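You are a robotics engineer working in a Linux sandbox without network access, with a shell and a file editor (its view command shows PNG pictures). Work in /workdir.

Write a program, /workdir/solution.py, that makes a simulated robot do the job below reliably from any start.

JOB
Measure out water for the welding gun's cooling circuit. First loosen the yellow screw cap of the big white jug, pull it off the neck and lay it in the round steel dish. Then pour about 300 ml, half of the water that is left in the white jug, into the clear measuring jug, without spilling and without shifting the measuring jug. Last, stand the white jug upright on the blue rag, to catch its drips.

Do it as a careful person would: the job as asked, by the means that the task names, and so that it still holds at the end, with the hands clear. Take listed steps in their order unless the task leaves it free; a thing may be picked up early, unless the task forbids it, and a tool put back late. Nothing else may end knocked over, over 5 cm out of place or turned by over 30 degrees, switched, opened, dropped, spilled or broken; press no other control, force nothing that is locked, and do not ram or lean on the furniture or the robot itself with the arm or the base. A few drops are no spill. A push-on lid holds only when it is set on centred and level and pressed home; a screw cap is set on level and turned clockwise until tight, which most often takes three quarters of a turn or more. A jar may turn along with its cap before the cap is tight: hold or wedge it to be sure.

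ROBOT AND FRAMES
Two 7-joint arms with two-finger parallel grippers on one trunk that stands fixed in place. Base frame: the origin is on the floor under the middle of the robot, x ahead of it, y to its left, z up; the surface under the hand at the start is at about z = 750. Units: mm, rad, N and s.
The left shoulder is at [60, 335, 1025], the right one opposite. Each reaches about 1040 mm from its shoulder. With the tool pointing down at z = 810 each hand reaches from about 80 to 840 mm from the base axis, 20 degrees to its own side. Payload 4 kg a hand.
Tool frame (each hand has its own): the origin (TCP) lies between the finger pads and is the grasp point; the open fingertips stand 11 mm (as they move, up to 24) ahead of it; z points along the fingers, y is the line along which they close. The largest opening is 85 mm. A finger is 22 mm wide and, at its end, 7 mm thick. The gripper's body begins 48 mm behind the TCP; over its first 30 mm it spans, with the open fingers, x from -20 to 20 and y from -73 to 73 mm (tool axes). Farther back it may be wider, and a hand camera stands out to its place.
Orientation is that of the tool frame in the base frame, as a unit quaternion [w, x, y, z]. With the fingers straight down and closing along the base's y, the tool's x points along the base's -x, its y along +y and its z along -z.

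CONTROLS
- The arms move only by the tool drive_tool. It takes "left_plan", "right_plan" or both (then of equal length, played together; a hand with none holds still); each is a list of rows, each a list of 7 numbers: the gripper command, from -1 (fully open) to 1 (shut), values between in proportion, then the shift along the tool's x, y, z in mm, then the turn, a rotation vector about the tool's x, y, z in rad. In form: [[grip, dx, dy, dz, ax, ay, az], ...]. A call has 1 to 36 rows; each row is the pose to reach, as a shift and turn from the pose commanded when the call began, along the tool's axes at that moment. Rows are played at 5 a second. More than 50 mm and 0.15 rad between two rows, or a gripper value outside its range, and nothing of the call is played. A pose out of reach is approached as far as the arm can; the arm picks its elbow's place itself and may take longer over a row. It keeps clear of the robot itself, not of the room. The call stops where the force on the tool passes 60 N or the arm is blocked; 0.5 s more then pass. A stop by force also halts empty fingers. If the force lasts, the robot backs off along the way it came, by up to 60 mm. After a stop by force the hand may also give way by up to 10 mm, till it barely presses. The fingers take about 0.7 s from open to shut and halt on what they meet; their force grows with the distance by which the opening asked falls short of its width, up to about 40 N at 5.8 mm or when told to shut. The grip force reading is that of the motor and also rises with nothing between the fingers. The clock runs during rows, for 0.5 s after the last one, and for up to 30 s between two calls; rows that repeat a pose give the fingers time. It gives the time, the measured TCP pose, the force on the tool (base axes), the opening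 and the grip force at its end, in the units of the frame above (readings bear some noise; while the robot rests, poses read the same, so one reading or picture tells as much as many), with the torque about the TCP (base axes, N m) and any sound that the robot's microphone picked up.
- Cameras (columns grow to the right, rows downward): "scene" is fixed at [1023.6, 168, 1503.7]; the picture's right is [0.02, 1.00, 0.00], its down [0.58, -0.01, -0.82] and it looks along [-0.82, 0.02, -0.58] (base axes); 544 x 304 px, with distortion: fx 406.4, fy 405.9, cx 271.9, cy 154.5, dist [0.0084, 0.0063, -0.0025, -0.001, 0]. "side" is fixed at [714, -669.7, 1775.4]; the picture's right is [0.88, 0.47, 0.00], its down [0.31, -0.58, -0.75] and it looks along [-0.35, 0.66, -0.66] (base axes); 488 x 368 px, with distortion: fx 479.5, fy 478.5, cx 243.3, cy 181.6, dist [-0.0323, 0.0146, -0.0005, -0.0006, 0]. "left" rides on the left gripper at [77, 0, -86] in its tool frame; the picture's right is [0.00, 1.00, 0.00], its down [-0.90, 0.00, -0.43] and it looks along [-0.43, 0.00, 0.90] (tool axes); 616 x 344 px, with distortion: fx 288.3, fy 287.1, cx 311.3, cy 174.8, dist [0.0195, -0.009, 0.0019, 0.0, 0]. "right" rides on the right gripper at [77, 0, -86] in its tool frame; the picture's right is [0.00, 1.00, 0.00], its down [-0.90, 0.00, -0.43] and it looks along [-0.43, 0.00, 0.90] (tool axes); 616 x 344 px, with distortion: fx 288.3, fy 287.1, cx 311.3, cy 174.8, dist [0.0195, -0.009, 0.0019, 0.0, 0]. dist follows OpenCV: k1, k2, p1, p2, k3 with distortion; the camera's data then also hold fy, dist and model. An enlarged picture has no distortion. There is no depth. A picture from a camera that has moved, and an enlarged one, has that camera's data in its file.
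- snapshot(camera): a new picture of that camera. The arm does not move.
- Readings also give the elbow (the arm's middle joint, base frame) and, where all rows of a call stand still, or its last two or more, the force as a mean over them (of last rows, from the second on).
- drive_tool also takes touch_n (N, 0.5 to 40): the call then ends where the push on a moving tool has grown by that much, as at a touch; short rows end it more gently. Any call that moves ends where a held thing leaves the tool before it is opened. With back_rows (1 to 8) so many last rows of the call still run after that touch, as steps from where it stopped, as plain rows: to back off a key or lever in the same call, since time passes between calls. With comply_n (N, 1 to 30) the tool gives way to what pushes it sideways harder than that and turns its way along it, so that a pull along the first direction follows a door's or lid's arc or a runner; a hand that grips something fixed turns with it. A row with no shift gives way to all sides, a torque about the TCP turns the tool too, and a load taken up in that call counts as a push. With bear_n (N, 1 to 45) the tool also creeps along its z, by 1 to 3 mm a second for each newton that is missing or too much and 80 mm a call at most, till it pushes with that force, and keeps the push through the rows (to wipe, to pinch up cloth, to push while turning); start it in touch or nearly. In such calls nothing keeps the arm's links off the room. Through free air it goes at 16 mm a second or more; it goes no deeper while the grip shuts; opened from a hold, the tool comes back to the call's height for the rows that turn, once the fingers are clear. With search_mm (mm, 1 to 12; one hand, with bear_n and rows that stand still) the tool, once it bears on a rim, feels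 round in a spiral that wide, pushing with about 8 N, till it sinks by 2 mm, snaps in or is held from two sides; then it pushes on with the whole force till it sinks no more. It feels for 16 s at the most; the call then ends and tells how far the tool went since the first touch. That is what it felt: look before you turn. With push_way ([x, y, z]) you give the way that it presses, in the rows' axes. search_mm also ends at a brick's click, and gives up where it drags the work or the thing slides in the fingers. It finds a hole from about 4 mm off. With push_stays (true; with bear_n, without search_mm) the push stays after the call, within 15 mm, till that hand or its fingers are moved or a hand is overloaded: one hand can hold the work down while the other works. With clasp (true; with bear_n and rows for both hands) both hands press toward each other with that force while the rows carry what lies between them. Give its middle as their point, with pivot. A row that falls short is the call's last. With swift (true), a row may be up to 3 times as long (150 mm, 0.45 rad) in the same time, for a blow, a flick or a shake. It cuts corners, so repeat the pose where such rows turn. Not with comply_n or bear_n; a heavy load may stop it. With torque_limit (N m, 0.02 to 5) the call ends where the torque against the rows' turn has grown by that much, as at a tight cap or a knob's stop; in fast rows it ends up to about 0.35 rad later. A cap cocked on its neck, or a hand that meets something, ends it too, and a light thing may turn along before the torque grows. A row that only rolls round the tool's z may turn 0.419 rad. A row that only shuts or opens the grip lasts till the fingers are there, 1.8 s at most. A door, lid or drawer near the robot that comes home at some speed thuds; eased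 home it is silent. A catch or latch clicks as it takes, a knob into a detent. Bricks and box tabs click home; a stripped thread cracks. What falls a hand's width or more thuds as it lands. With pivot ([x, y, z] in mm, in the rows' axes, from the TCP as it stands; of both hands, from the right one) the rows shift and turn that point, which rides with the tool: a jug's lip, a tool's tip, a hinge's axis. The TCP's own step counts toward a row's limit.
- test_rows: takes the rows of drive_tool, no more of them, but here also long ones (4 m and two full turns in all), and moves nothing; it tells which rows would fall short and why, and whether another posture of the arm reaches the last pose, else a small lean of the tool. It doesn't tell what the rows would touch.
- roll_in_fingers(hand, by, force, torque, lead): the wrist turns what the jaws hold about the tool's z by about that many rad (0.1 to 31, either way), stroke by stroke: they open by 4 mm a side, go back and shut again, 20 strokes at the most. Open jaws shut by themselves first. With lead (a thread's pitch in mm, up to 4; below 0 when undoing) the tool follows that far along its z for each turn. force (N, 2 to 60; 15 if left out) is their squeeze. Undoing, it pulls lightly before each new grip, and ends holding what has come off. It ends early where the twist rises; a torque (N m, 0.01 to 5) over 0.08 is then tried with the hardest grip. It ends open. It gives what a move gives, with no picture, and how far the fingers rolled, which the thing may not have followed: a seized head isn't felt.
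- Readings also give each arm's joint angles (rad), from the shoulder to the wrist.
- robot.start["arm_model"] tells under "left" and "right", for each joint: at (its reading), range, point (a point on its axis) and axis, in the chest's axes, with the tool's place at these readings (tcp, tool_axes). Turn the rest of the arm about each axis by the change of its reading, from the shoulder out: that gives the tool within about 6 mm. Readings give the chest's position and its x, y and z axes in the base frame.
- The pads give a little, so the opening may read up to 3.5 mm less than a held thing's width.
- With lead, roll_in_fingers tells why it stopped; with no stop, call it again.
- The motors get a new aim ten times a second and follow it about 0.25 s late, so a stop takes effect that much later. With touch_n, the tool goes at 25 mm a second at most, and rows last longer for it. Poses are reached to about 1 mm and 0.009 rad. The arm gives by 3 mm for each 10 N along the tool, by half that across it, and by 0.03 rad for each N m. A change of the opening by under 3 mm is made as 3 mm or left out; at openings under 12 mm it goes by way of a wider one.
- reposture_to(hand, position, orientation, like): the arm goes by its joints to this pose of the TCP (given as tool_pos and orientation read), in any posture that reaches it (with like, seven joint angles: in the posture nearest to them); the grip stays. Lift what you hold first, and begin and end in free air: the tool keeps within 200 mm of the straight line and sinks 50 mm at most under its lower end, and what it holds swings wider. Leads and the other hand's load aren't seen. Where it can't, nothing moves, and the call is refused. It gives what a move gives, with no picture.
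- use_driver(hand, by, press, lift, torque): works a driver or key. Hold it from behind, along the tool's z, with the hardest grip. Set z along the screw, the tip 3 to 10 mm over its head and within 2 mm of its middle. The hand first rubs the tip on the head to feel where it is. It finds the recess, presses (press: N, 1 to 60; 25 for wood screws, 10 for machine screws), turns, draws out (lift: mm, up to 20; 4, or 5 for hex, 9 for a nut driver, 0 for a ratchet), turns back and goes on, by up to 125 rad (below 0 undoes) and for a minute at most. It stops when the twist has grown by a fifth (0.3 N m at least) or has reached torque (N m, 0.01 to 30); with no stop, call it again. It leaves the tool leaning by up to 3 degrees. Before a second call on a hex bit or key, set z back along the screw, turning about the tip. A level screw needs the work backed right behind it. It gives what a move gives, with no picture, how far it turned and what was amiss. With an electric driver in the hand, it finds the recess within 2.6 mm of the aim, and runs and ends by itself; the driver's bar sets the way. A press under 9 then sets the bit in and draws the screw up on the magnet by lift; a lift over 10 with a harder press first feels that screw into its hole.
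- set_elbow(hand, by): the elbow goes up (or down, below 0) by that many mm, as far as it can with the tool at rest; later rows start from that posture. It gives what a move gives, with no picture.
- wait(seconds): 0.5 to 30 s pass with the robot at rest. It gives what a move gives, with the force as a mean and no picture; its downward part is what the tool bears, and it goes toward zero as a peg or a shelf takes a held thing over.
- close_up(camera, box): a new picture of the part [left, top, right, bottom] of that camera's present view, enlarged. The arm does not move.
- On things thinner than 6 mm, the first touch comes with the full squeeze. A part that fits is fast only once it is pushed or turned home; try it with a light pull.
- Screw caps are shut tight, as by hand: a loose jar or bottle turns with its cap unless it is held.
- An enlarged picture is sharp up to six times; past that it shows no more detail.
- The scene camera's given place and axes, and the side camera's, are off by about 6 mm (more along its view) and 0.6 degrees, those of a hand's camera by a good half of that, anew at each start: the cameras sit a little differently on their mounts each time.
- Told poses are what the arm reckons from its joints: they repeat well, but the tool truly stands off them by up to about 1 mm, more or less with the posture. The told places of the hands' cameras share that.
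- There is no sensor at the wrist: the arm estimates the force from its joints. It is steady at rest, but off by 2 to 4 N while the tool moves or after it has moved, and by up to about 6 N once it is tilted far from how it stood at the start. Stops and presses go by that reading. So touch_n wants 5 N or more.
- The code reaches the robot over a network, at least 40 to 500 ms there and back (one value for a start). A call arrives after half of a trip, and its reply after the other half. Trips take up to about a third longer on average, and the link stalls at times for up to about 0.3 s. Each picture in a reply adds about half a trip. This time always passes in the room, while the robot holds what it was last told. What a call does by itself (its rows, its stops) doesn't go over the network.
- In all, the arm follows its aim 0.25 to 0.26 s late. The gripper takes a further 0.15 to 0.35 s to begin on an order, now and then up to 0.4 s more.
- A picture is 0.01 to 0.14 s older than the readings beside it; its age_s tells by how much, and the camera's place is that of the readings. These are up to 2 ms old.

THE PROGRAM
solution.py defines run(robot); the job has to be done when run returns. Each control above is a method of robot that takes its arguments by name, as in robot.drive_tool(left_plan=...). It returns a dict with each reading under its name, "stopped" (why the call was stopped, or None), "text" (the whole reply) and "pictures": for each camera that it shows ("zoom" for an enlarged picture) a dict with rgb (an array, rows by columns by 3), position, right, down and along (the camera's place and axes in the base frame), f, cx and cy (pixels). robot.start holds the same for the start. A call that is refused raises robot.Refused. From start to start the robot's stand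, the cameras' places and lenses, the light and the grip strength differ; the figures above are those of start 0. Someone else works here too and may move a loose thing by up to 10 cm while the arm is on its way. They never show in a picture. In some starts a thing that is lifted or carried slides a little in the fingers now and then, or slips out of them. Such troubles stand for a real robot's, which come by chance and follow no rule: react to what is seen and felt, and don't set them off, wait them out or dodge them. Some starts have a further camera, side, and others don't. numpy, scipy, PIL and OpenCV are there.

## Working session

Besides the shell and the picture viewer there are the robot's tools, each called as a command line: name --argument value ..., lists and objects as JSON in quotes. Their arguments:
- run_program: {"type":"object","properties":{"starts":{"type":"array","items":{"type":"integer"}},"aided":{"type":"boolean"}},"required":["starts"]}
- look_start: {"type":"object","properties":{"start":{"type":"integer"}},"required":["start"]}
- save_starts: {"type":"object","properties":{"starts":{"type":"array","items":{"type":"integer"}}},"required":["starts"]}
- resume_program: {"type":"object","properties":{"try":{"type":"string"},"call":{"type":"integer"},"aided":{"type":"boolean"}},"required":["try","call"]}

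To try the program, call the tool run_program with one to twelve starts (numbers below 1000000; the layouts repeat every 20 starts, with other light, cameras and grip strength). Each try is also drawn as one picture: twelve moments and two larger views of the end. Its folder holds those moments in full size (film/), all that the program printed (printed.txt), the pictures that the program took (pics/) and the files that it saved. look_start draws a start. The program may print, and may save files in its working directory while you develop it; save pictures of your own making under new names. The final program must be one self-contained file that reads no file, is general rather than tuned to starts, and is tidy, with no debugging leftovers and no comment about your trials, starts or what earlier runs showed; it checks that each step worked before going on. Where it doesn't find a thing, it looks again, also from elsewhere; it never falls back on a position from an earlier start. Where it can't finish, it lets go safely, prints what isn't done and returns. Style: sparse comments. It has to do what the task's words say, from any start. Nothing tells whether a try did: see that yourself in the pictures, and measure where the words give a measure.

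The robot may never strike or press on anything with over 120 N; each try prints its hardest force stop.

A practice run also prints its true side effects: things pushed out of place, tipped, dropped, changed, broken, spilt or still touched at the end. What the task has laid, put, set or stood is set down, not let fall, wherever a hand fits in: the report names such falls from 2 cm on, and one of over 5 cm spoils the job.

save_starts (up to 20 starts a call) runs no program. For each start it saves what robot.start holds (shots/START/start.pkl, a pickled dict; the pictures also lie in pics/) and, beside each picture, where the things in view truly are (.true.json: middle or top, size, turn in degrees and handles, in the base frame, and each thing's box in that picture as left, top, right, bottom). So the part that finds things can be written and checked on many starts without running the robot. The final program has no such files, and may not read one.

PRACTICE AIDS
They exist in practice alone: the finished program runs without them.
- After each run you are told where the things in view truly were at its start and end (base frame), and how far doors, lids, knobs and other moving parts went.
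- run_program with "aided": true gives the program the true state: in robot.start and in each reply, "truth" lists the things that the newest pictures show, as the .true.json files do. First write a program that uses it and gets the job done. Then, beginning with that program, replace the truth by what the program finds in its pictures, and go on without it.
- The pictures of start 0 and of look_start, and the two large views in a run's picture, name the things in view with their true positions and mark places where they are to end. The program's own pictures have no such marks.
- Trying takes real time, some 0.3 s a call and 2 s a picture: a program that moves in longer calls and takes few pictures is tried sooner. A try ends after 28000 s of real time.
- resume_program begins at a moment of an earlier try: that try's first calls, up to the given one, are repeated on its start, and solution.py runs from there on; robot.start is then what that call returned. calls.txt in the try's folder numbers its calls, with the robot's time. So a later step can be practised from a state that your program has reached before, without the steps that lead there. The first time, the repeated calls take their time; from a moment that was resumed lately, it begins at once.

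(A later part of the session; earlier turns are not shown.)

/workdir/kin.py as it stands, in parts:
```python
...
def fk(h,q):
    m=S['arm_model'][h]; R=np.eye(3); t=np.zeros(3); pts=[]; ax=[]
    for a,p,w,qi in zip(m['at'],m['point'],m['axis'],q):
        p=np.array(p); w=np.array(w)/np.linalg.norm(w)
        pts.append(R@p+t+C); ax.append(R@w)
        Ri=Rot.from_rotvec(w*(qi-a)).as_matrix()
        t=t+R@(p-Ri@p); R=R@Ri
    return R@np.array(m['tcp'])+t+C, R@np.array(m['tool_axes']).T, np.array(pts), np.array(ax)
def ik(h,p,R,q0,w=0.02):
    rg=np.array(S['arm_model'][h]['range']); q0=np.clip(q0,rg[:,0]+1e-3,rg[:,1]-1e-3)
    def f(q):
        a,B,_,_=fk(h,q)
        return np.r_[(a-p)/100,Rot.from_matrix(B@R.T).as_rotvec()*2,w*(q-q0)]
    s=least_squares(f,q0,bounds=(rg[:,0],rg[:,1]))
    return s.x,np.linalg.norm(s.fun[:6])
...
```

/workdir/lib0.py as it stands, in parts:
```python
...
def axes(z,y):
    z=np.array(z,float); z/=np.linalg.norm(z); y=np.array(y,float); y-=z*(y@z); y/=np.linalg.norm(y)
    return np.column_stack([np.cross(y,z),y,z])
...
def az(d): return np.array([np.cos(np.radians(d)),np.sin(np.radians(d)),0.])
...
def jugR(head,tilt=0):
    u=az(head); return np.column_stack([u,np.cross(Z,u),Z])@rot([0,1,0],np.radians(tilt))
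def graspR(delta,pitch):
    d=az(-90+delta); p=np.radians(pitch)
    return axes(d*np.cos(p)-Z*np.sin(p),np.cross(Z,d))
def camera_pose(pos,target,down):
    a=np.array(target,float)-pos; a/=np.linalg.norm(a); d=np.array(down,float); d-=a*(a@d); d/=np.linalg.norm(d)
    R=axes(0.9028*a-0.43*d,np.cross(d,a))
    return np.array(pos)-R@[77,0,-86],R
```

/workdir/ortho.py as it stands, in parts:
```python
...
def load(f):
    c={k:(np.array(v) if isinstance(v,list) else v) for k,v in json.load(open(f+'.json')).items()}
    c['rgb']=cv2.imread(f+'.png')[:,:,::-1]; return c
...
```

View /workdir/v/a.png

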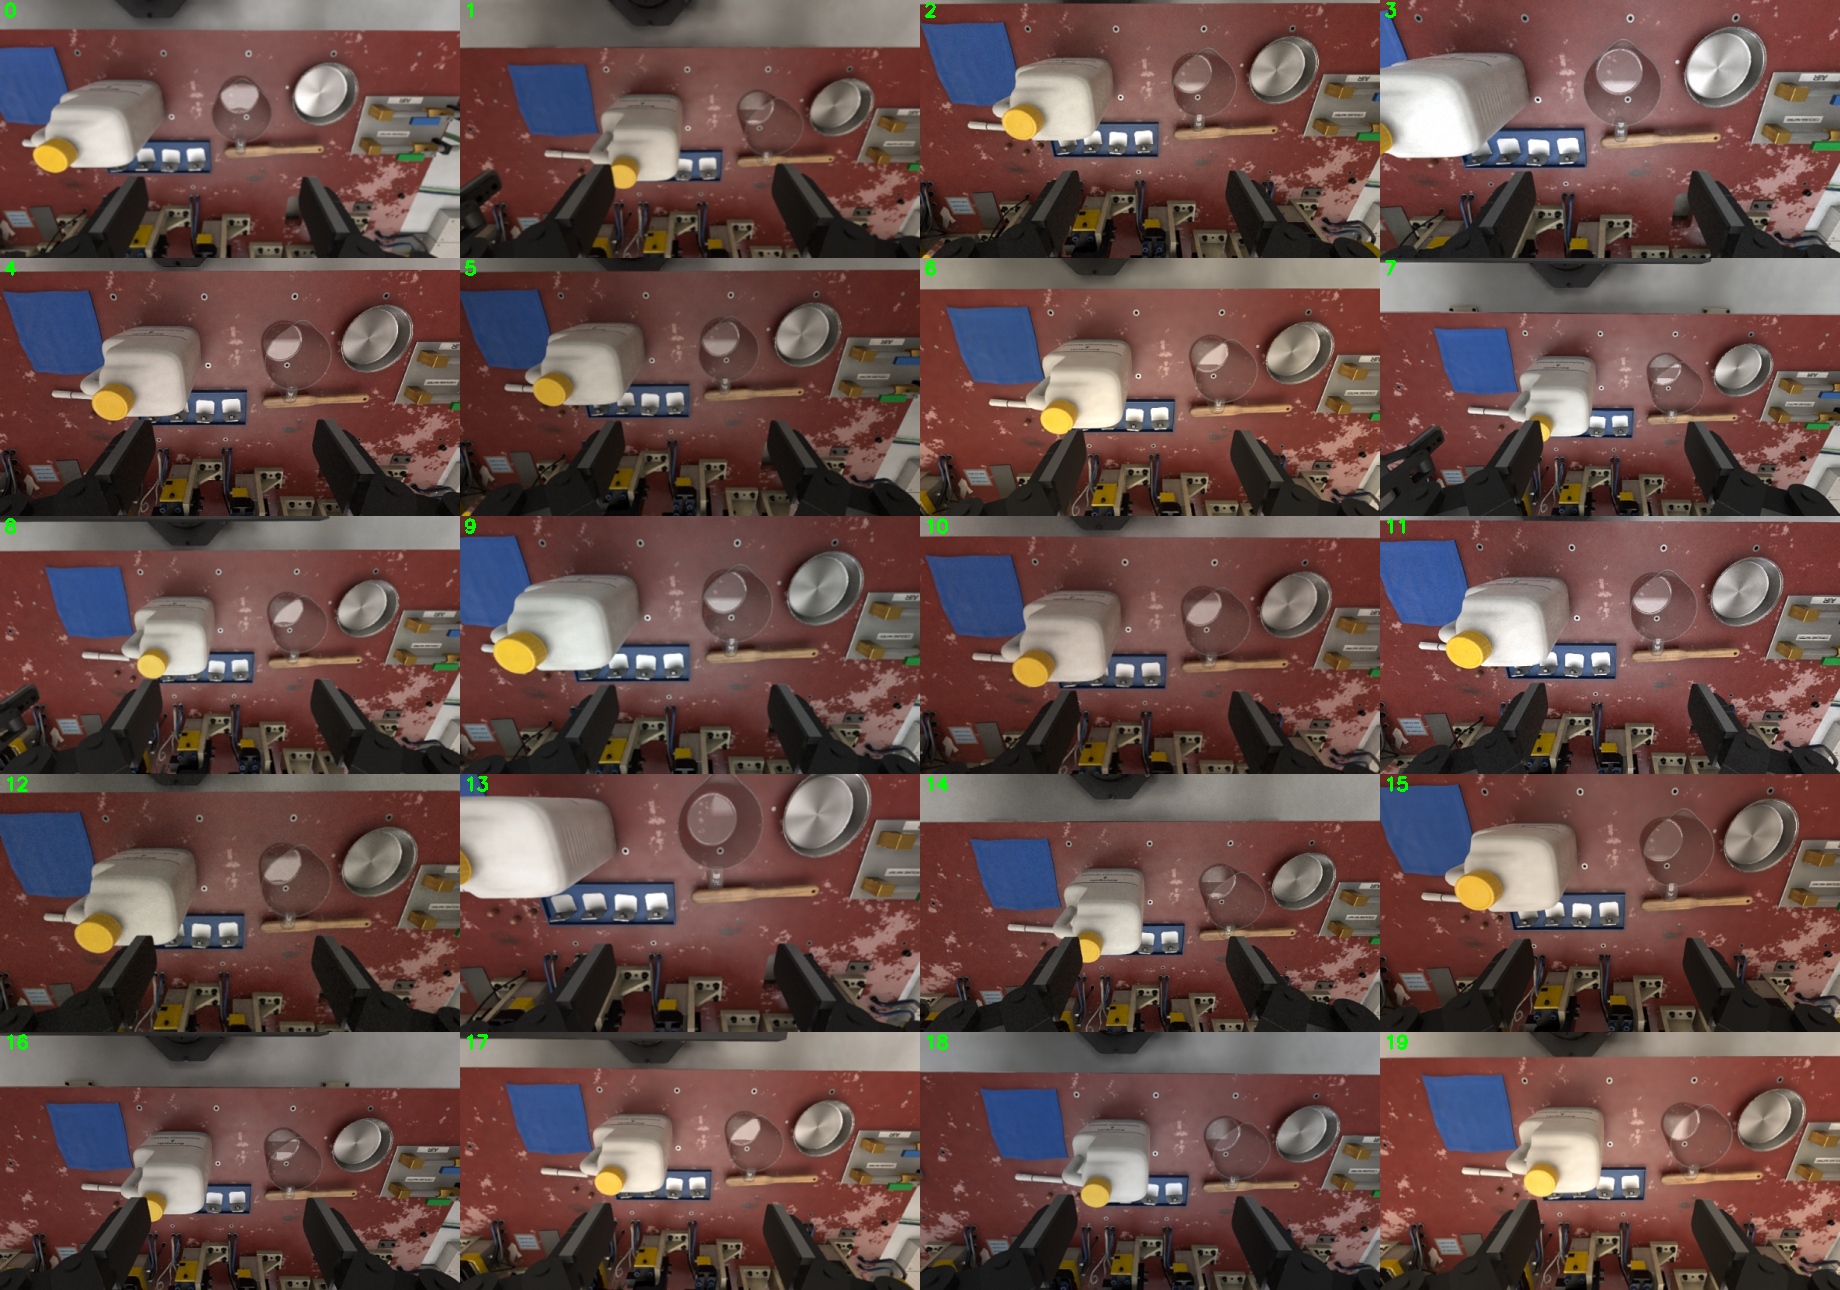

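```bash
cd /workdir; tail -32 runs/006_start1/printed.txt | cut -c1-420; tail -12 runs/006_start1/calls.txt | cut -c1-200; python3 - <<'E'
import pickle,numpy as np
S=pickle.load(open('shots/0/start.pkl','rb'))
print(S.keys())
for h in('left','right'): print(S['arm_model'][h]['range'])
for n in range(20):
    S=pickle.load(open(f'shots/{n}/start.pkl','rb')); print(n,S['left_joint angles'],S['right_joint angles'],list(S['pictures']))
E
```

```text
110 right t 145.0 [484.1, 322.2, 1073.7] [-0.361, 0.724, -0.349, 0.474] F [3.7, -1.2, -3.5] T [0.63, 0.76, -0.11] w 24.1 34.2 q [1.62, 0.92, 0.595, 1.15, -2.131, -0.792, 0.25]
     {'name': 'deionised water jug', 'centre': [513.0, 273.0, 1022.0], 'yaw': 117.0, 'tilt': 111, 'foot_top_z': [892.0, 1151.0], 'handles': [[483.0, 324.0, 1073.0]]}
     {'name': 'measuring jug', 'centre': [445.0, 380.0, 822.0], 'yaw': 0.0, 'tilt': 0, 'foot_top_z': [750.0, 895.0], 'handles': [[525.0, 380.0, 830.0]]}
[] ['stopped', 'text', 'clock', 'truth', 'pictures']
114 right t 151.5 [479.3, 330.1, 1072.9] [-0.345, 0.725, -0.328, 0.498] F [2.7, -1.3, -2.0] T [0.69, 0.58, -0.1] w 24.1 34.4 q [1.621, 0.953, 0.585, 1.098, -2.128, -0.846, 0.309]
     {'name': 'deionised water jug', 'centre': [510.0, 278.0, 1025.0], 'yaw': 118.0, 'tilt': 115, 'foot_top_z': [889.0, 1161.0], 'handles': [[479.0, 332.0, 1072.0]]}
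     {'name': 'measuring jug', 'centre': [445.0, 380.0, 822.0], 'yaw': 0.0, 'tilt': 0, 'foot_top_z': [750.0, 895.0], 'handles': [[525.0, 380.0, 830.0]]}
[] ['stopped', 'text', 'clock', 'truth', 'pictures']
118 right t 158.1 [475.5, 336.8, 1073.7] [-0.329, 0.726, -0.309, 0.519] F [1.6, -0.2, -0.5] T [0.53, 0.97, -0.13] w 24.1 34.1 q [1.62, 0.983, 0.576, 1.047, -2.126, -0.897, 0.37]
     {'name': 'deionised water jug', 'centre': [507.0, 282.0, 1030.0], 'yaw': 118.0, 'tilt': 119, 'foot_top_z': [889.0, 1171.0], 'handles': [[475.0, 338.0, 1073.0]]}
     {'name': 'measuring jug', 'centre': [445.0, 380.0, 822.0], 'yaw': 0.0, 'tilt': 0, 'foot_top_z': [750.0, 895.0], 'handles': [[525.0, 380.0, 830.0]]}
[] ['stopped', 'text', 'clock', 'truth', 'pictures']
122 right t 164.6 [469.1, 344.3, 1073.7] [-0.318, 0.721, -0.288, 0.543] F [2.4, -0.4, -1.8] T [0.48, 0.51, -0.16] w 24.1 33.3 q [1.63, 1.021, 0.579, 1.005, -2.108, -0.941, 0.405]
     {'name': 'deionised water jug', 'centre': [503.0, 287.0, 1034.0], 'yaw': 119.0, 'tilt': 123, 'foot_top_z': [889.0, 1179.0], 'handles': [[468.0, 346.0, 1073.0]]}
     {'name': 'measuring jug', 'centre': [445.0, 380.0, 822.0], 'yaw': 0.0, 'tilt': 0, 'foot_top_z': [750.0, 895.0], 'handles': [[525.0, 380.0, 830.0]]}
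[] ['stopped', 'text', 'clock', 'truth', 'pictures']
126 right t 171.2 [464.6, 351.2, 1073.5] [-0.299, 0.72, -0.266, 0.567] F [2.8, -0.8, -0.5] T [0.63, 0.61, -0.27] w 24.1 33.8 q [1.63, 1.054, 0.574, 0.955, -2.1, -0.988, 0.469]
     {'name': 'deionised water jug', 'centre': [500.0, 292.0, 1039.0], 'yaw': 119.0, 'tilt': 127, 'foot_top_z': [890.0, 1189.0], 'handles': [[464.0, 353.0, 1073.0]]}
     {'name': 'measuring jug', 'centre': [445.0, 380.0, 822.0], 'yaw': 0.0, 'tilt': 0, 'foot_top_z': [750.0, 895.0], 'handles': [[525.0, 380.0, 830.0]]}
[] ['stopped', 'text', 'clock', 'truth', 'pictures']
130 right t 177.7 [459.1, 359.4, 1072.5] [-0.288, 0.716, -0.242, 0.588] F [3.6, -2.1, 0.0] T [0.66, 0.57, 0.07] w 24.1 34.0 q [1.635, 1.089, 0.578, 0.92, -2.08, -1.016, 0.508]
     {'name': 'deionised water jug', 'centre': [496.0, 298.0, 1043.0], 'yaw': 121.0, 'tilt': 131, 'foot_top_z': [890.0, 1195.0], 'handles': [[459.0, 361.0, 1071.0]]}
     {'name': 'measuring jug', 'centre': [445.0, 380.0, 822.0], 'yaw': 0.0, 'tilt': 0, 'foot_top_z': [750.0, 895.0], 'handles': [[525.0, 380.0, 830.0]]}
[] ['stopped', 'text', 'clock', 'truth', 'pictures']
134 right t 184.4 [453.9, 366.4, 1073.8] [-0.269, 0.714, -0.218, 0.609] F [2.3, -0.6, 1.3] T [0.61, 0.66, -0.18] w 24.1 33.8 q [1.635, 1.122, 0.572, 0.866, -2.07, -1.059, 0.579]
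     {'name': 'deionised water jug', 'centre': [492.0, 304.0, 1049.0], 'yaw': 120.0, 'tilt': 135, 'foot_top_z': [894.0, 1205.0], 'handles': [[453.0, 368.0, 1072.0]]}
     {'name': 'measuring jug', 'centre': [445.0, 380.0, 822.0], 'yaw': 0.0, 'tilt': 0, 'foot_top_z': [750.0, 895.0], 'handles': [[525.0, 380.0, 830.0]]}
[] ['stopped', 'text', 'clock', 'truth', 'pictures']
138 right t 190.6 [452.7, 368.9, 1073.4] [-0.265, 0.712, -0.213, 0.614] F [2.1, -0.1, 2.4] T [0.5, 0.76, -0.53] w 24.1 34.1 q [1.635, 1.131, 0.572, 0.85, -2.068, -1.07, 0.595]
     {'name': 'deionised water jug', 'centre': [491.0, 306.0, 1050.0], 'yaw': 121.0, 'tilt': 136, 'foot_top_z': [894.0, 1206.0], 'handles': [[452.0, 370.0, 1072.0]]}
     {'name': 'measuring jug', 'centre': [445.0, 380.0, 822.0], 'yaw': 0.0, 'tilt': 0, 'foot_top_z': [750.0, 895.0], 'handles': [[525.0, 380.0, 830.0]]}
[] ['stopped', 'text', 'clock', 'truth', 'pictures']
92 173.4 s drive_tool
93 173.7 s snapshot
94 177.7 s wait
95 178.2 s snapshot
96 180.0 s drive_tool
97 180.3 s snapshot
98 184.4 s wait
99 184.7 s snapshot
100 186.3 s drive_tool
101 186.6 s snapshot
102 190.6 s wait
103 191.0 s snapshot
dict_keys(['stopped', 'text', 'clock', 'left_tool_pos', 'left_orientation', 'left_wrist_force', 'left_ft_torque', 'left_grip_width', 'left_grip_force', 'left_joint angles', 'left_elbow', 'right_tool_pos', 'right_orientation', 'right_wrist_force', 'right_ft_torque', 'right_grip_width', 'right_grip_force', 'right_joint angles', 'right_elbow', 'chest position', 'chest axes', 'pictures', 'arm_model'])
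[[-3.05433, 3.05433], [-2.19911, 2.19911], [-3.05433, 3.05433], [0.03491, 2.53073], [-3.05433, 3.05433], [-2.04204, 2.04204], [-3.05433, 3.05433]]
[[-3.05433, 3.05433], [-2.19911, 2.19911], [-3.05433, 3.05433], [0.03491, 2.53073], [-3.05433, 3.05433], [-2.04204, 2.04204], [-3.05433, 3.05433]]
0 [0.061, -0.002, 0.314, 1.358, 0.0, 1.785, -2.887] [0.737, 0.283, -0.023, 1.257, 0.007, 1.6, 2.386] ['scene', 'right', 'left', 'side']
1 [1.731, -0.204, 1.009, 1.403, 0.178, 1.845, 2.459] [0.74, 0.288, -0.024, 1.251, 0.009, 1.602, 2.381] ['scene', 'right', 'left', 'side']
2 [1.728, -0.208, 1.288, 1.386, 0.204, 1.81, 2.747] [0.742, 0.293, -0.026, 1.243, 0.009, 1.604, 2.377] ['scene', 'right', 'left', 'side']
3 [0.578, 0.18, 1.004, 1.464, -0.152, 1.578, -2.724] [0.791, 0.337, -0.007, 1.182, 0.003, 1.623, 2.344] ['scene', 'right', 'left', 'side']
4 [0.147, 0.037, -0.063, 1.374, 0.002, 1.731, 2.936] [0.525, 0.426, -0.14, 0.958, 0.059, 1.759, 2.499] ['scene', 'right', 'left', 'side']
5 [1.929, -0.525, 0.998, 1.414, 0.48, 1.988, 2.353] [0.766, 0.311, -0.009, 1.218, 0.002, 1.611, 2.367] ['scene', 'right', 'left', 'side']
6 [1.686, -0.257, 1.201, 1.442, 0.25, 1.789, 2.698] [0.719, 0.267, -0.028, 1.278, 0.007, 1.595, 2.396] ['scene', 'right', 'left', 'side']
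7 [1.168, -0.154, 0.614, 1.349, 0.096, 1.918, 2.615] [0.766, 0.309, -0.009, 1.222, 0.002, 1.613, 2.367] ['scene', 'right', 'left', 'side']
8 [1.686, -0.274, 0.883, 1.349, 0.227, 1.96, 2.409] [0.714, 0.262, -0.026, 1.288, 0.007, 1.593, 2.403] ['scene', 'right', 'left', 'side']
9 [1.963, -0.513, 1.353, 1.438, 0.518, 1.794, 2.627] [0.698, 0.553, -0.009, 0.749, 0.003, 1.84, 2.438] ['scene', 'right', 'left', 'side']
10 [-0.942, 0.346, -1.635, 1.372, 0.353, 1.778, 2.52] [0.562, 0.449, -0.11, 0.927, 0.049, 1.77, 2.489] ['scene', 'right', 'left', 'side']
11 [-1.71, -0.379, -1.21, 1.461, -0.365, 1.805, -2.702] [0.536, 0.438, -0.141, 0.955, 0.061, 1.751, 2.494] ['scene', 'right', 'left', 'side']
12 [-1.098, 0.22, -1.555, 1.464, 0.22, 1.67, 2.707] [0.368, 0.377, -0.305, 1.141, 0.112, 1.639, 2.494] ['scene', 'right', 'left', 'side']
13 [2.023, -0.532, 1.403, 1.501, 0.534, 1.716, 2.578] [0.763, 0.304, -0.009, 1.229, 0.002, 1.609, 2.372] ['scene', 'right', 'left', 'side']
14 [0.508, -0.059, 0.054, 1.401, 0.005, 1.798, 2.69] [0.276, 0.354, -0.391, 1.185, 0.133, 1.625, 2.503] ['scene', 'right', 'left', 'side']
15 [2.197, -0.559, 1.176, 1.442, 0.541, 1.887, 2.243] [0.777, 0.321, -0.009, 1.204, 0.002, 1.616, 2.356] ['scene', 'right', 'left', 'side']
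16 [1.031, -0.159, 0.51, 1.379, 0.082, 1.901, 2.642] [0.264, 0.346, -0.394, 1.199, 0.131, 1.621, 2.512] ['scene', 'right', 'left', 'side']
17 [1.089, -0.152, 0.559, 1.318, 0.087, 1.953, 2.641] [0.709, 0.284, -0.024, 0.991, 0.007, 1.866, 2.412] ['scene', 'right', 'left', 'side']
18 [0.639, -0.019, 0.164, 1.286, 0.003, 1.874, 2.667] [0.564, 0.211, -0.145, 1.108, 0.031, 1.824, 2.44] ['scene', 'right', 'left', 'side']
19 [0.829, -0.077, 0.347, 1.407, 0.026, 1.806, 2.663] [0.525, 0.426, -0.141, 0.977, 0.058, 1.742, 2.496] ['scene', 'right', 'left', 'side']
```

```bash
cd /workdir; python3 - <<'E'
import cv2,numpy as np
ims=[]
for n in (1,3,6,9,10,12,13,18,19):
    im=cv2.GaussianBlur(cv2.imread(f'shots/{n}/pics/000_left.png').astype(np.float32),(0,0),0.8)+4
    B,G,R=cv2.split(im)
    red=(R-G)/(R+G)
    v=cv2.applyColorMap(np.clip((red+0.1)*255/0.5,0,255).astype(np.uint8),cv2.COLORMAP_JET)
    ims.append(v)
    print(n,np.median(red).round(3))
cv2.imwrite('v/a.png',np.vstack([np.hstack(ims[r:r+3]) for r in range(0,9,3)]))
E
```

```text
1 0.114
3 0.133
6 0.151
9 0.13
10 0.169
12 0.148
13 0.14
18 0.11
19 0.165
```

View /workdir/v/a.png

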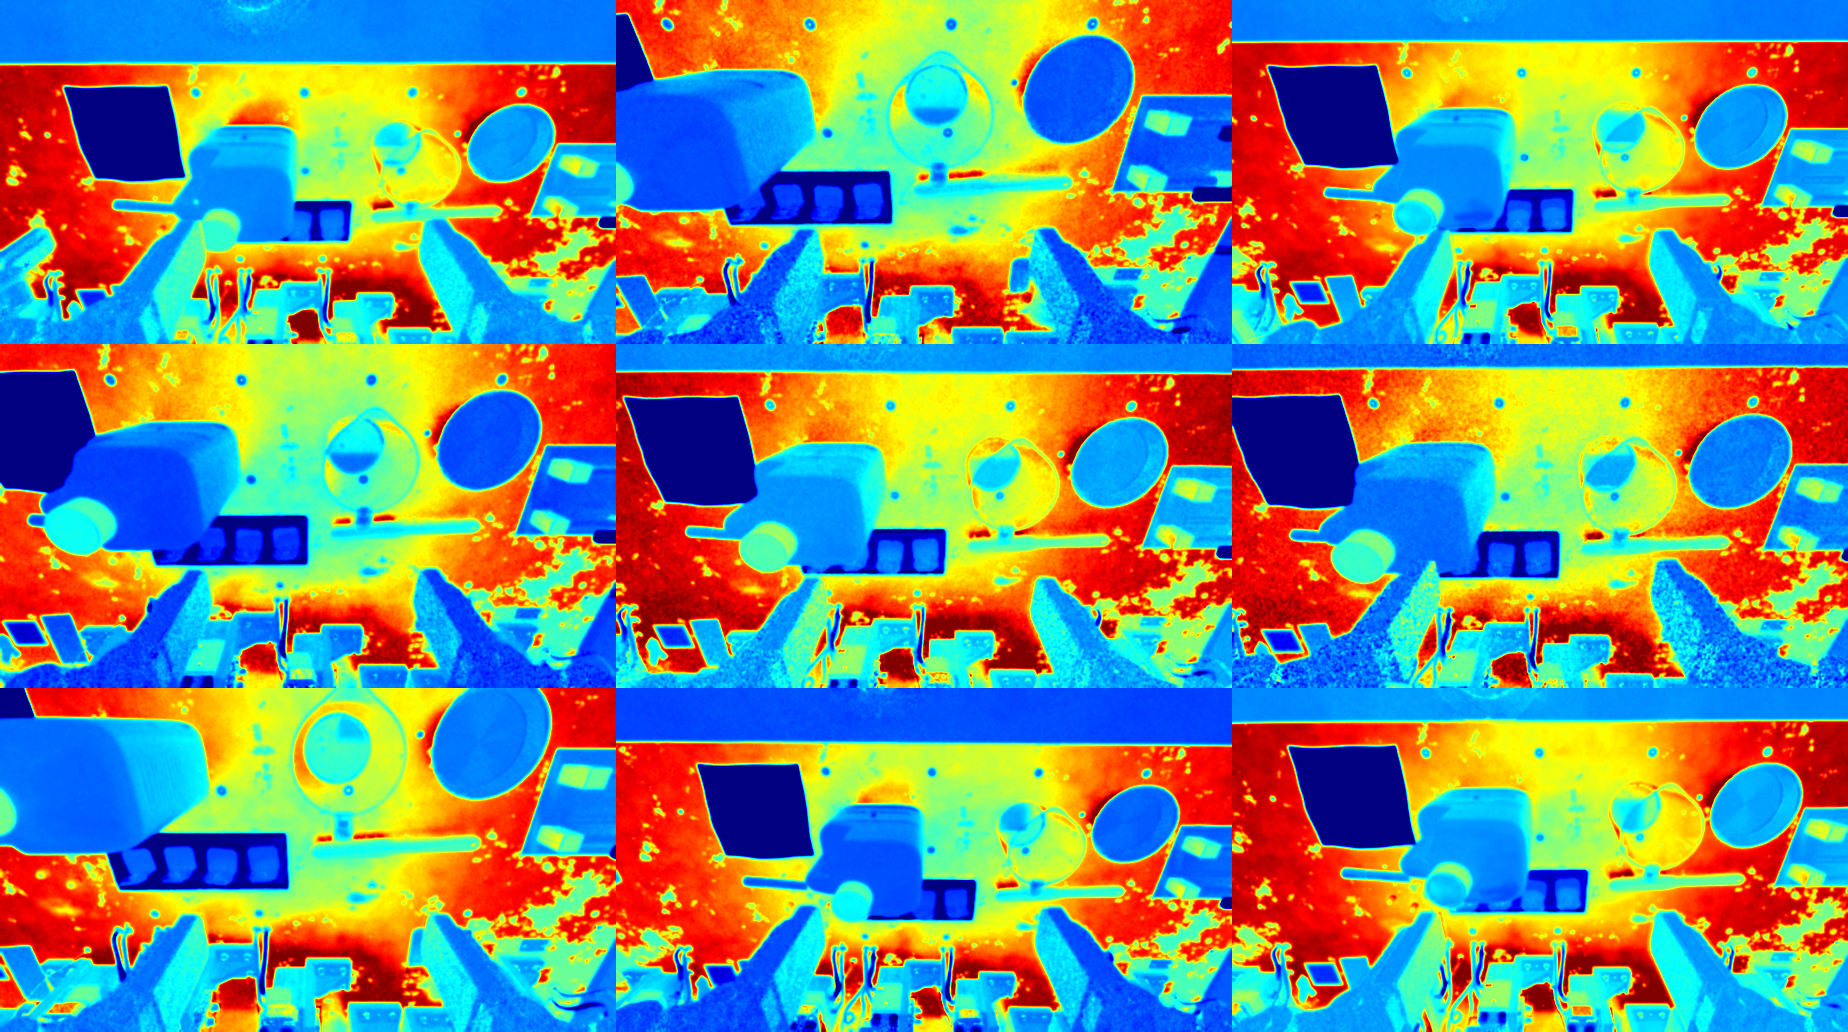

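```bash
cd /workdir; cat > k2.py <<'E'
from kin import *
np.set_printoptions(precision=2,suppress=True,linewidth=150)
down=lambda y:axes([0,0,-1],az(y-90))
q=np.array([-0.2,0.3,0,1.0,0,1.8,0.2])
for p,R in [((500,200,1250),down(0)),((500,200,1200),down(0)),((480,450,1250),down(0)),((480,0,1250),down(0)),((600,200,1230),down(0)),((450,100,1110),down(0)),((450,100,1110),down(90)),((450,100,1013),down(60)),((550,0,1013),down(60)),((420,580,1050),down(0)),((420,580,785),down(0)),((460,480,1100),down(0))]:
    q,e=ik('left',np.array(p,float),R,q); print(p,q,round(e,3),fk('left',q)[2][[3,5]].ravel())
q0=q
for M in ([430,380,750],[380,380,750],[430,430,750],[330,300,750],[330,480,750],[530,380,750]):
  for a,h in((125,235),(90,235),(125,400)):
    M=np.array(M,float); p,R=camera_pose(M+300*az(a)+[0,0,h],M+[0,0,130],Z)
    q,e=ik('left',p,R,q0); print(M,a,h,p,q,round(e,3),fk('left',q)[2][[3,5]].ravel())
print('rag')
for G in([413,-92,750],[363,-142,750],[363,-242,750]):
  for a,sg in((90,1),(70,1)):
    G=np.array(G,float); p,R=camera_pose(G+340*az(a)+[0,0,340],G+[0,0,50],Z*sg)
    q,e=ik('left',p,R,q0); print(G,a,p,q,round(e,3),fk('left',q)[2][[3,5]].ravel())
print('right')
q=np.array([0,0.7,-0.3,1.9,-1.5,1.0,-0.3])
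def at(head,th,lip):
    T=jugR(head,th); return np.array(lip)+T@np.array([-89,0,-97.]),T@graspR(25,15)
q,e=ik('right',np.array([470,-220,1130.]),jugR(150)@graspR(25,15),q); print(q,e,fk('right',q)[2][[3,5]].ravel()); q0=q
for M in ([430,380],[380,380],[430,430],[430,530],[530,430],[330,380]):
  for head in(160,140):
    q=q0
    for th in (0,45,90,125):
        t=np.radians(th); z=920+max(66*np.sin(t)+268*np.cos(t),66*np.sin(t)+73*np.cos(t),15)
        q,e=ik('right',*at(head,th,[*M,z]),q)
        if th in(0,125): print(M,head,th,q,round(e,3),fk('right',q)[2][[3,5]].ravel())
for G in([413,-92],[363,-142],[363,-242],[463,-142],[300,-142]):
  for head in(150,180):
    T=jugR(head); q,e=ik('right',np.array([*G,753])+T@[-70,0,171],T@graspR(25,15),q0); print(G,head,q,round(e,3),fk('right',q)[2][[3,5]].ravel())
E
python3 k2.py
```

```text
(500, 200, 1250) [ 0.28  0.43 -0.01  0.65  0.    2.04 -0.29] 0.053 [ 228.67  287.07 1407.94  492.33  202.38 1556.91]
(500, 200, 1200) [ 0.28  0.39 -0.01  0.87  0.01  1.88 -0.29] 0.0 [ 214.76  291.64 1414.25  500.09  200.06 1509.51]
(480, 450, 1250) [-0.27  0.38  0.03  0.72 -0.01  2.04  0.29] 0.007 [ 208.9   376.56 1415.64  478.94  449.76 1559.14]
(480, 0, 1250) [ 0.66  0.58 -0.01  0.41  0.    2.04 -0.66] 0.243 [ 245.8   192.08 1376.29  449.47   24.15 1547.14]
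(600, 200, 1230) [ 0.23  0.65 -0.01  0.36  0.    2.04 -0.24] 0.222 [ 308.26  276.73 1360.38  564.93  208.52 1528.75]
(450, 100, 1110) [ 0.47  0.34 -0.1   1.24  0.03  1.56 -0.56] 0.0 [ 187.04  272.18 1421.8   450.17  100.03 1419.52]
(450, 100, 1110) [ 0.65  0.33  0.18  1.25 -0.06  1.56 -2.05] 0.0 [ 173.87  250.26 1422.    450.16  100.14 1419.5 ]
(450, 100, 1013) [ 0.58  0.37  0.07  1.51 -0.03  1.27 -1.55] 0.0 [ 191.    251.11 1416.86  450.14  100.04 1322.51]
(550, 0, 1013) [ 0.62  0.72  0.07  0.91 -0.05  1.51 -1.61] 0.0 [ 288.31  173.28 1341.66  550.07    0.11 1322.49]
(420, 580, 1050) [-0.49  0.31  0.17  1.47 -0.05  1.36  0.66] 0.001 [ 173.03  396.66 1424.65  420.04  580.   1359.51]
(420, 580, 785) [-0.54  0.67  0.11  1.88 -0.12  0.6   0.72] 0.0 [ 282.06  468.76 1354.23  419.99  580.1  1094.51]
(460, 480, 1100) [-0.32  0.27  0.06  1.36 -0.02  1.51  0.38] 0.0 [ 165.97  370.38 1430.06  459.93  480.09 1409.48]
[430. 380. 750.] 125 235 [324.05 531.31 979.12] [-0.85  0.45  0.52  1.9  -0.74  1.54 -0.49] 0.0 [ 178.94  473.73 1402.03  197.92  711.37 1196.98]
[430. 380. 750.] 90 235 [430.   564.72 979.12] [-0.76  0.79  0.27  1.2  -0.6   1.86 -0.52] 0.0 [ 274.42  540.25 1319.6   429.92  784.52 1197.  ]
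[430. 380. 750.] 125 400 [ 317.63  540.48 1100.09] [-0.61  0.12  0.48  1.64 -0.4   1.58 -1.06] 0.0 [ 101.3   366.23 1442.05  249.49  637.82 1385.88]
[380. 380. 750.] 125 235 [274.05 531.31 979.12] [-0.92  0.43  0.58  1.95 -0.67  1.57 -0.38] 0.0 [ 163.99  476.44 1405.4   147.92  711.36 1196.99]
[380. 380. 750.] 90 235 [380.   564.72 979.12] [-0.78  0.73  0.32  1.34 -0.55  1.84 -0.4 ] 0.0 [ 255.58  532.3  1337.72  379.92  784.52 1197.  ]
[380. 380. 750.] 125 400 [ 267.63  540.48 1100.09] [-0.69  0.06  0.49  1.7  -0.36  1.61 -0.97] 0.0 [  78.73  353.47 1444.58  199.49  637.81 1385.88]
[430. 430. 750.] 125 235 [324.05 581.31 979.12] [-0.93  0.54  0.5   1.74 -0.74  1.62 -0.5 ] 0.0 [ 186.51  508.9  1384.1   197.92  761.36 1196.99]
[430. 430. 750.] 90 235 [430.   614.72 979.12] [-0.84  0.89  0.23  1.   -0.58  1.96 -0.55] 0.001 [ 273.25  578.04 1289.54  429.9   834.5  1197.  ]
[430. 430. 750.] 125 400 [ 317.63  590.48 1100.09] [-0.67  0.24  0.55  1.52 -0.45  1.65 -0.95] 0.0 [ 136.46  398.17 1433.    249.48  687.79 1385.88]
[330. 300. 750.] 125 235 [224.05 451.31 979.12] [-0.9   0.26  0.66  2.21 -0.56  1.48 -0.3 ] 0.0 [ 124.38  422.27 1430.35   97.92  631.36 1196.99]
[330. 300. 750.] 90 235 [330.   484.72 979.12] [-0.69  0.54  0.39  1.71 -0.53  1.68 -0.32] 0.0 [ 226.2   473.76 1383.7   329.93  704.53 1197.  ]
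[330. 300. 750.] 125 400 [ 217.63  460.48 1100.09] [-0.83 -0.17  0.3   1.91 -0.29  1.6  -1.04] 0.0 [   8.7   281.88 1439.72  149.49  557.84 1385.88]
[330. 480. 750.] 125 235 [224.05 631.31 979.12] [-1.14  0.61  0.55  1.64 -0.63  1.75 -0.31] 0.0 [ 154.96  553.86 1368.28   97.92  811.33 1197.01]
[330. 480. 750.] 90 235 [330.   664.72 979.12] [-0.99  0.87  0.31  1.05 -0.48  2.01 -0.32] 0.0 [ 233.42  601.79 1295.26  329.91  884.48 1197.02]
[330. 480. 750.] 125 400 [ 217.63  640.48 1100.09] [-0.88  0.28  0.65  1.48 -0.41  1.75 -0.66] 0.0 [ 130.82  426.71 1428.23  149.48  737.74 1385.9 ]
[530. 380. 750.] 125 235 [424.05 531.31 979.12] [-0.74  0.52  0.4   1.75 -0.86  1.48 -0.7 ] 0.0 [ 212.32  477.13 1388.46  297.92  711.38 1196.97]
[530. 380. 750.] 90 235 [530.   564.72 979.12] [-0.73  0.97  0.11  0.82 -0.64  1.94 -0.8 ] 0.001 [ 314.43  565.33 1263.48  529.88  784.5  1196.99]
[530. 380. 750.] 125 400 [ 417.63  540.48 1100.09] [-0.48  0.28  0.46  1.46 -0.49  1.57 -1.21] 0.0 [ 161.04  389.82 1428.93  349.5   637.82 1385.88]
rag
[413. -92. 750.] 90 [ 413.    142.62 1042.88] [ 0.13  0.16 -0.04  1.79 -0.45  1.16 -1.57] 0.001 [ 126.14  326.5  1440.38  413.12  269.06 1325.39]
[413. -92. 750.] 70 [ 493.24  128.47 1042.88] [ 0.23  0.44  0.1   1.39 -0.46  1.42 -1.27] 0.0 [ 236.    293.98 1405.35  536.49  247.24 1325.4 ]
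[ 363. -142.  750.] 90 [ 363.     92.62 1042.88] [ 0.17  0.08 -0.2   1.88 -0.43  1.07 -1.74] 0.001 [  93.99  329.95 1444.26  363.16  219.07 1325.39]
[ 363. -142.  750.] 70 [ 443.24   78.47 1042.88] [ 0.32  0.36  0.03  1.52 -0.45  1.32 -1.39] 0.001 [ 200.73  288.8  1419.25  486.53  197.25 1325.39]
[ 363. -242.  750.] 90 [ 363.     -7.38 1042.88] [ 0.5   0.19 -0.12  1.75 -0.38  0.98 -2.01] 0.001 [ 130.45  297.7  1438.43  363.23  119.06 1325.39]
[ 363. -242.  750.] 70 [ 443.24  -21.53 1042.88] [ 0.52  0.45  0.04  1.38 -0.45  1.29 -1.58] 0.001 [ 219.77  243.71 1404.43  486.56   97.24 1325.39]
right
[-0.49  0.45 -0.04  1.8  -1.13  1.67 -0.83] 0.00024302653204039349 [ 217.47 -419.19 1404.67  443.75 -517.83 1209.96]
[430, 380] 160 0 [ 0.58  0.89 -0.2   1.09 -1.39  0.84 -1.27] 0.0 [ 336.16 -156.14 1290.43  539.58   51.65 1170.89]
[430, 380] 160 125 [ 1.38  0.76  0.25  1.55 -0.77 -0.59 -0.45] 0.0 [ 121.06  -44.85 1328.13  234.43  162.72 1120.97]
[430, 380] 140 0 [ 0.7   0.67 -0.14  1.54 -2.11  0.53 -0.73] 0.001 [ 262.25 -165.58 1355.12  420.76   34.   1171.03]
[430, 380] 140 125 [ 1.7   0.94  0.65  1.31 -1.77 -0.62  0.13] 0.002 [  21.58   10.07 1269.65  171.88  242.62 1120.74]
[380, 380] 160 0 [ 0.59  0.81 -0.26  1.27 -1.49  0.76 -1.14] 0.0 [ 314.97 -165.59 1316.36  489.59   51.66 1170.92]
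[380, 380] 160 125 [ 1.5   0.74  0.29  1.61 -0.87 -0.64 -0.41] 0.0 [  86.44  -46.29 1334.42  184.42  162.71 1120.96]
[380, 380] 140 0 [ 0.81  0.6  -0.07  1.67 -2.29  0.56 -0.6 ] 0.001 [ 227.31 -160.81 1371.83  370.79   34.   1171.06]
[380, 380] 140 125 [ 1.43  0.86 -0.07  1.32 -1.4  -1.08  0.12] 0.0 [ 111.16  -15.58 1299.7   121.84  242.8  1120.9 ]
[430, 430] 160 0 [ 0.67  0.97 -0.16  0.91 -1.35  0.82 -1.4 ] 0.001 [ 335.51 -119.13 1262.86  539.58  101.64 1170.86]
[430, 430] 160 125 [ 1.61  0.92  0.68  1.37 -0.85 -0.33 -0.64] 0.001 [  53.44    7.58 1275.95  234.47  212.67 1121.  ]
[430, 430] 140 0 [ 0.78  0.74 -0.13  1.39 -2.08  0.45 -0.81] 0.001 [ 265.11 -134.04 1335.57  420.78   84.   1171.03]
[430, 430] 140 125 [ 1.86  1.42  1.66  1.07 -0.62  0.5  -1.72] 0.0 [ -49.01   72.6  1081.67  171.94  292.74 1121.23]
[430, 530] 160 0 [ 0.84  1.27  0.01  0.23 -1.18  0.88 -1.89] 0.004 [ 333.4   -35.25 1148.97  539.22  201.42 1170.64]
[430, 530] 160 125 [ 1.67  1.28  1.27  0.87 -0.57  0.18 -1.46] 0.0 [  30.28   74.26 1138.12  234.46  312.74 1121.21]
[430, 530] 140 0 [ 0.86  0.93 -0.22  1.01 -1.7   0.25 -1.17] 0.001 [ 282.59  -77.61 1277.39  420.76  183.96 1170.94]
[430, 530] 140 125 [ 1.45  1.42  1.54  0.05 -0.27  1.04 -2.14] 0.015 [ 120.18   82.81 1080.98  172.39  390.29 1120.69]
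[530, 430] 160 0 [ 0.64  1.35 -0.01  0.06 -1.17  1.09 -1.9 ] 0.016 [ 392.24  -89.59 1118.92  637.18  100.79 1170.01]
[530, 430] 160 125 [ 1.34  0.96  0.51  1.18 -0.67 -0.28 -0.67] 0.0 [ 144.88    6.13 1263.29  334.44  212.72 1121.03]
[530, 430] 140 0 [ 0.64  0.91 -0.2   1.06 -1.57  0.47 -1.25] 0.0 [ 327.31 -135.88 1285.39  520.72   83.96 1170.89]
[530, 430] 140 125 [ 1.65  1.36  1.48  0.92 -0.43  0.41 -1.8 ] 0.0 [  38.97   82.03 1108.28  271.93  292.77 1121.25]
[330, 380] 160 0 [ 0.61  0.74 -0.3   1.43 -1.61  0.69 -1.  ] 0.0 [ 293.8  -172.01 1336.94  439.6    51.67 1170.95]
[330, 380] 160 125 [ 1.62  0.73  0.32  1.65 -0.99 -0.68 -0.36] 0.0 [  51.76  -49.16 1338.03  134.42  162.72 1120.95]
[330, 380] 140 0 [ 0.93  0.54 -0.02  1.78 -2.47  0.57 -0.48] 0.001 [ 193.69 -158.25 1384.91  320.82   34.   1171.08]
[330, 380] 140 125 [ 1.63  0.85  0.15  1.34 -1.56 -1.04  0.11] 0.0 [  47.74  -13.34 1301.61   71.85  242.79 1120.89]
[413, -92] 150 [-0.29  0.84 -0.07  2.03 -1.33  1.32 -0.29] 0.0 [ 358.65 -424.57 1305.71  447.39 -424.81 1004.1 ]
[413, -92] 180 [-0.13  1.01 -0.12  1.46 -0.95  1.59 -0.62] 0.0 [ 412.51 -381.79 1248.63  609.15 -363.06 1004.03]
[363, -142] 150 [-0.44  0.82 -0.04  2.13 -1.2   1.35 -0.2 ] 0.0 [ 336.19 -464.5  1312.33  397.39 -474.81 1004.12]
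[363, -142] 180 [-0.24  0.95 -0.12  1.64 -0.87  1.58 -0.5 ] 0.0 [ 390.99 -416.76 1269.67  559.16 -413.05 1004.05]
[363, -242] 150 [-0.63  0.85  0.    1.97 -0.98  1.49 -0.28] 0.0 [ 312.86 -520.44 1302.01  397.38 -574.8  1004.1 ]
[363, -242] 180 [-0.4   0.98 -0.08  1.54 -0.73  1.72 -0.47] 0.0 [ 379.91 -471.03 1258.92  559.15 -513.05 1004.06]
[463, -142] 150 [-0.36  0.89 -0.05  1.81 -1.23  1.4  -0.44] 0.0 [ 365.41 -449.7  1288.32  497.37 -474.82 1004.06]
[463, -142] 180 [-0.18  1.1  -0.08  1.22 -0.93  1.74 -0.71] 0.0 [ 427.56 -402.31 1216.4   659.14 -413.06 1004.02]
[300, -142] 150 [-0.51  0.8  -0.02  2.31 -1.16  1.3  -0.03] 0.0 [ 321.11 -480.91 1318.22  334.41 -474.8  1004.16]
[300, -142] 180 [-0.28  0.88 -0.14  1.87 -0.85  1.48 -0.38] 0.0 [ 370.57 -425.86 1292.02  496.16 -413.04 1004.08]
```

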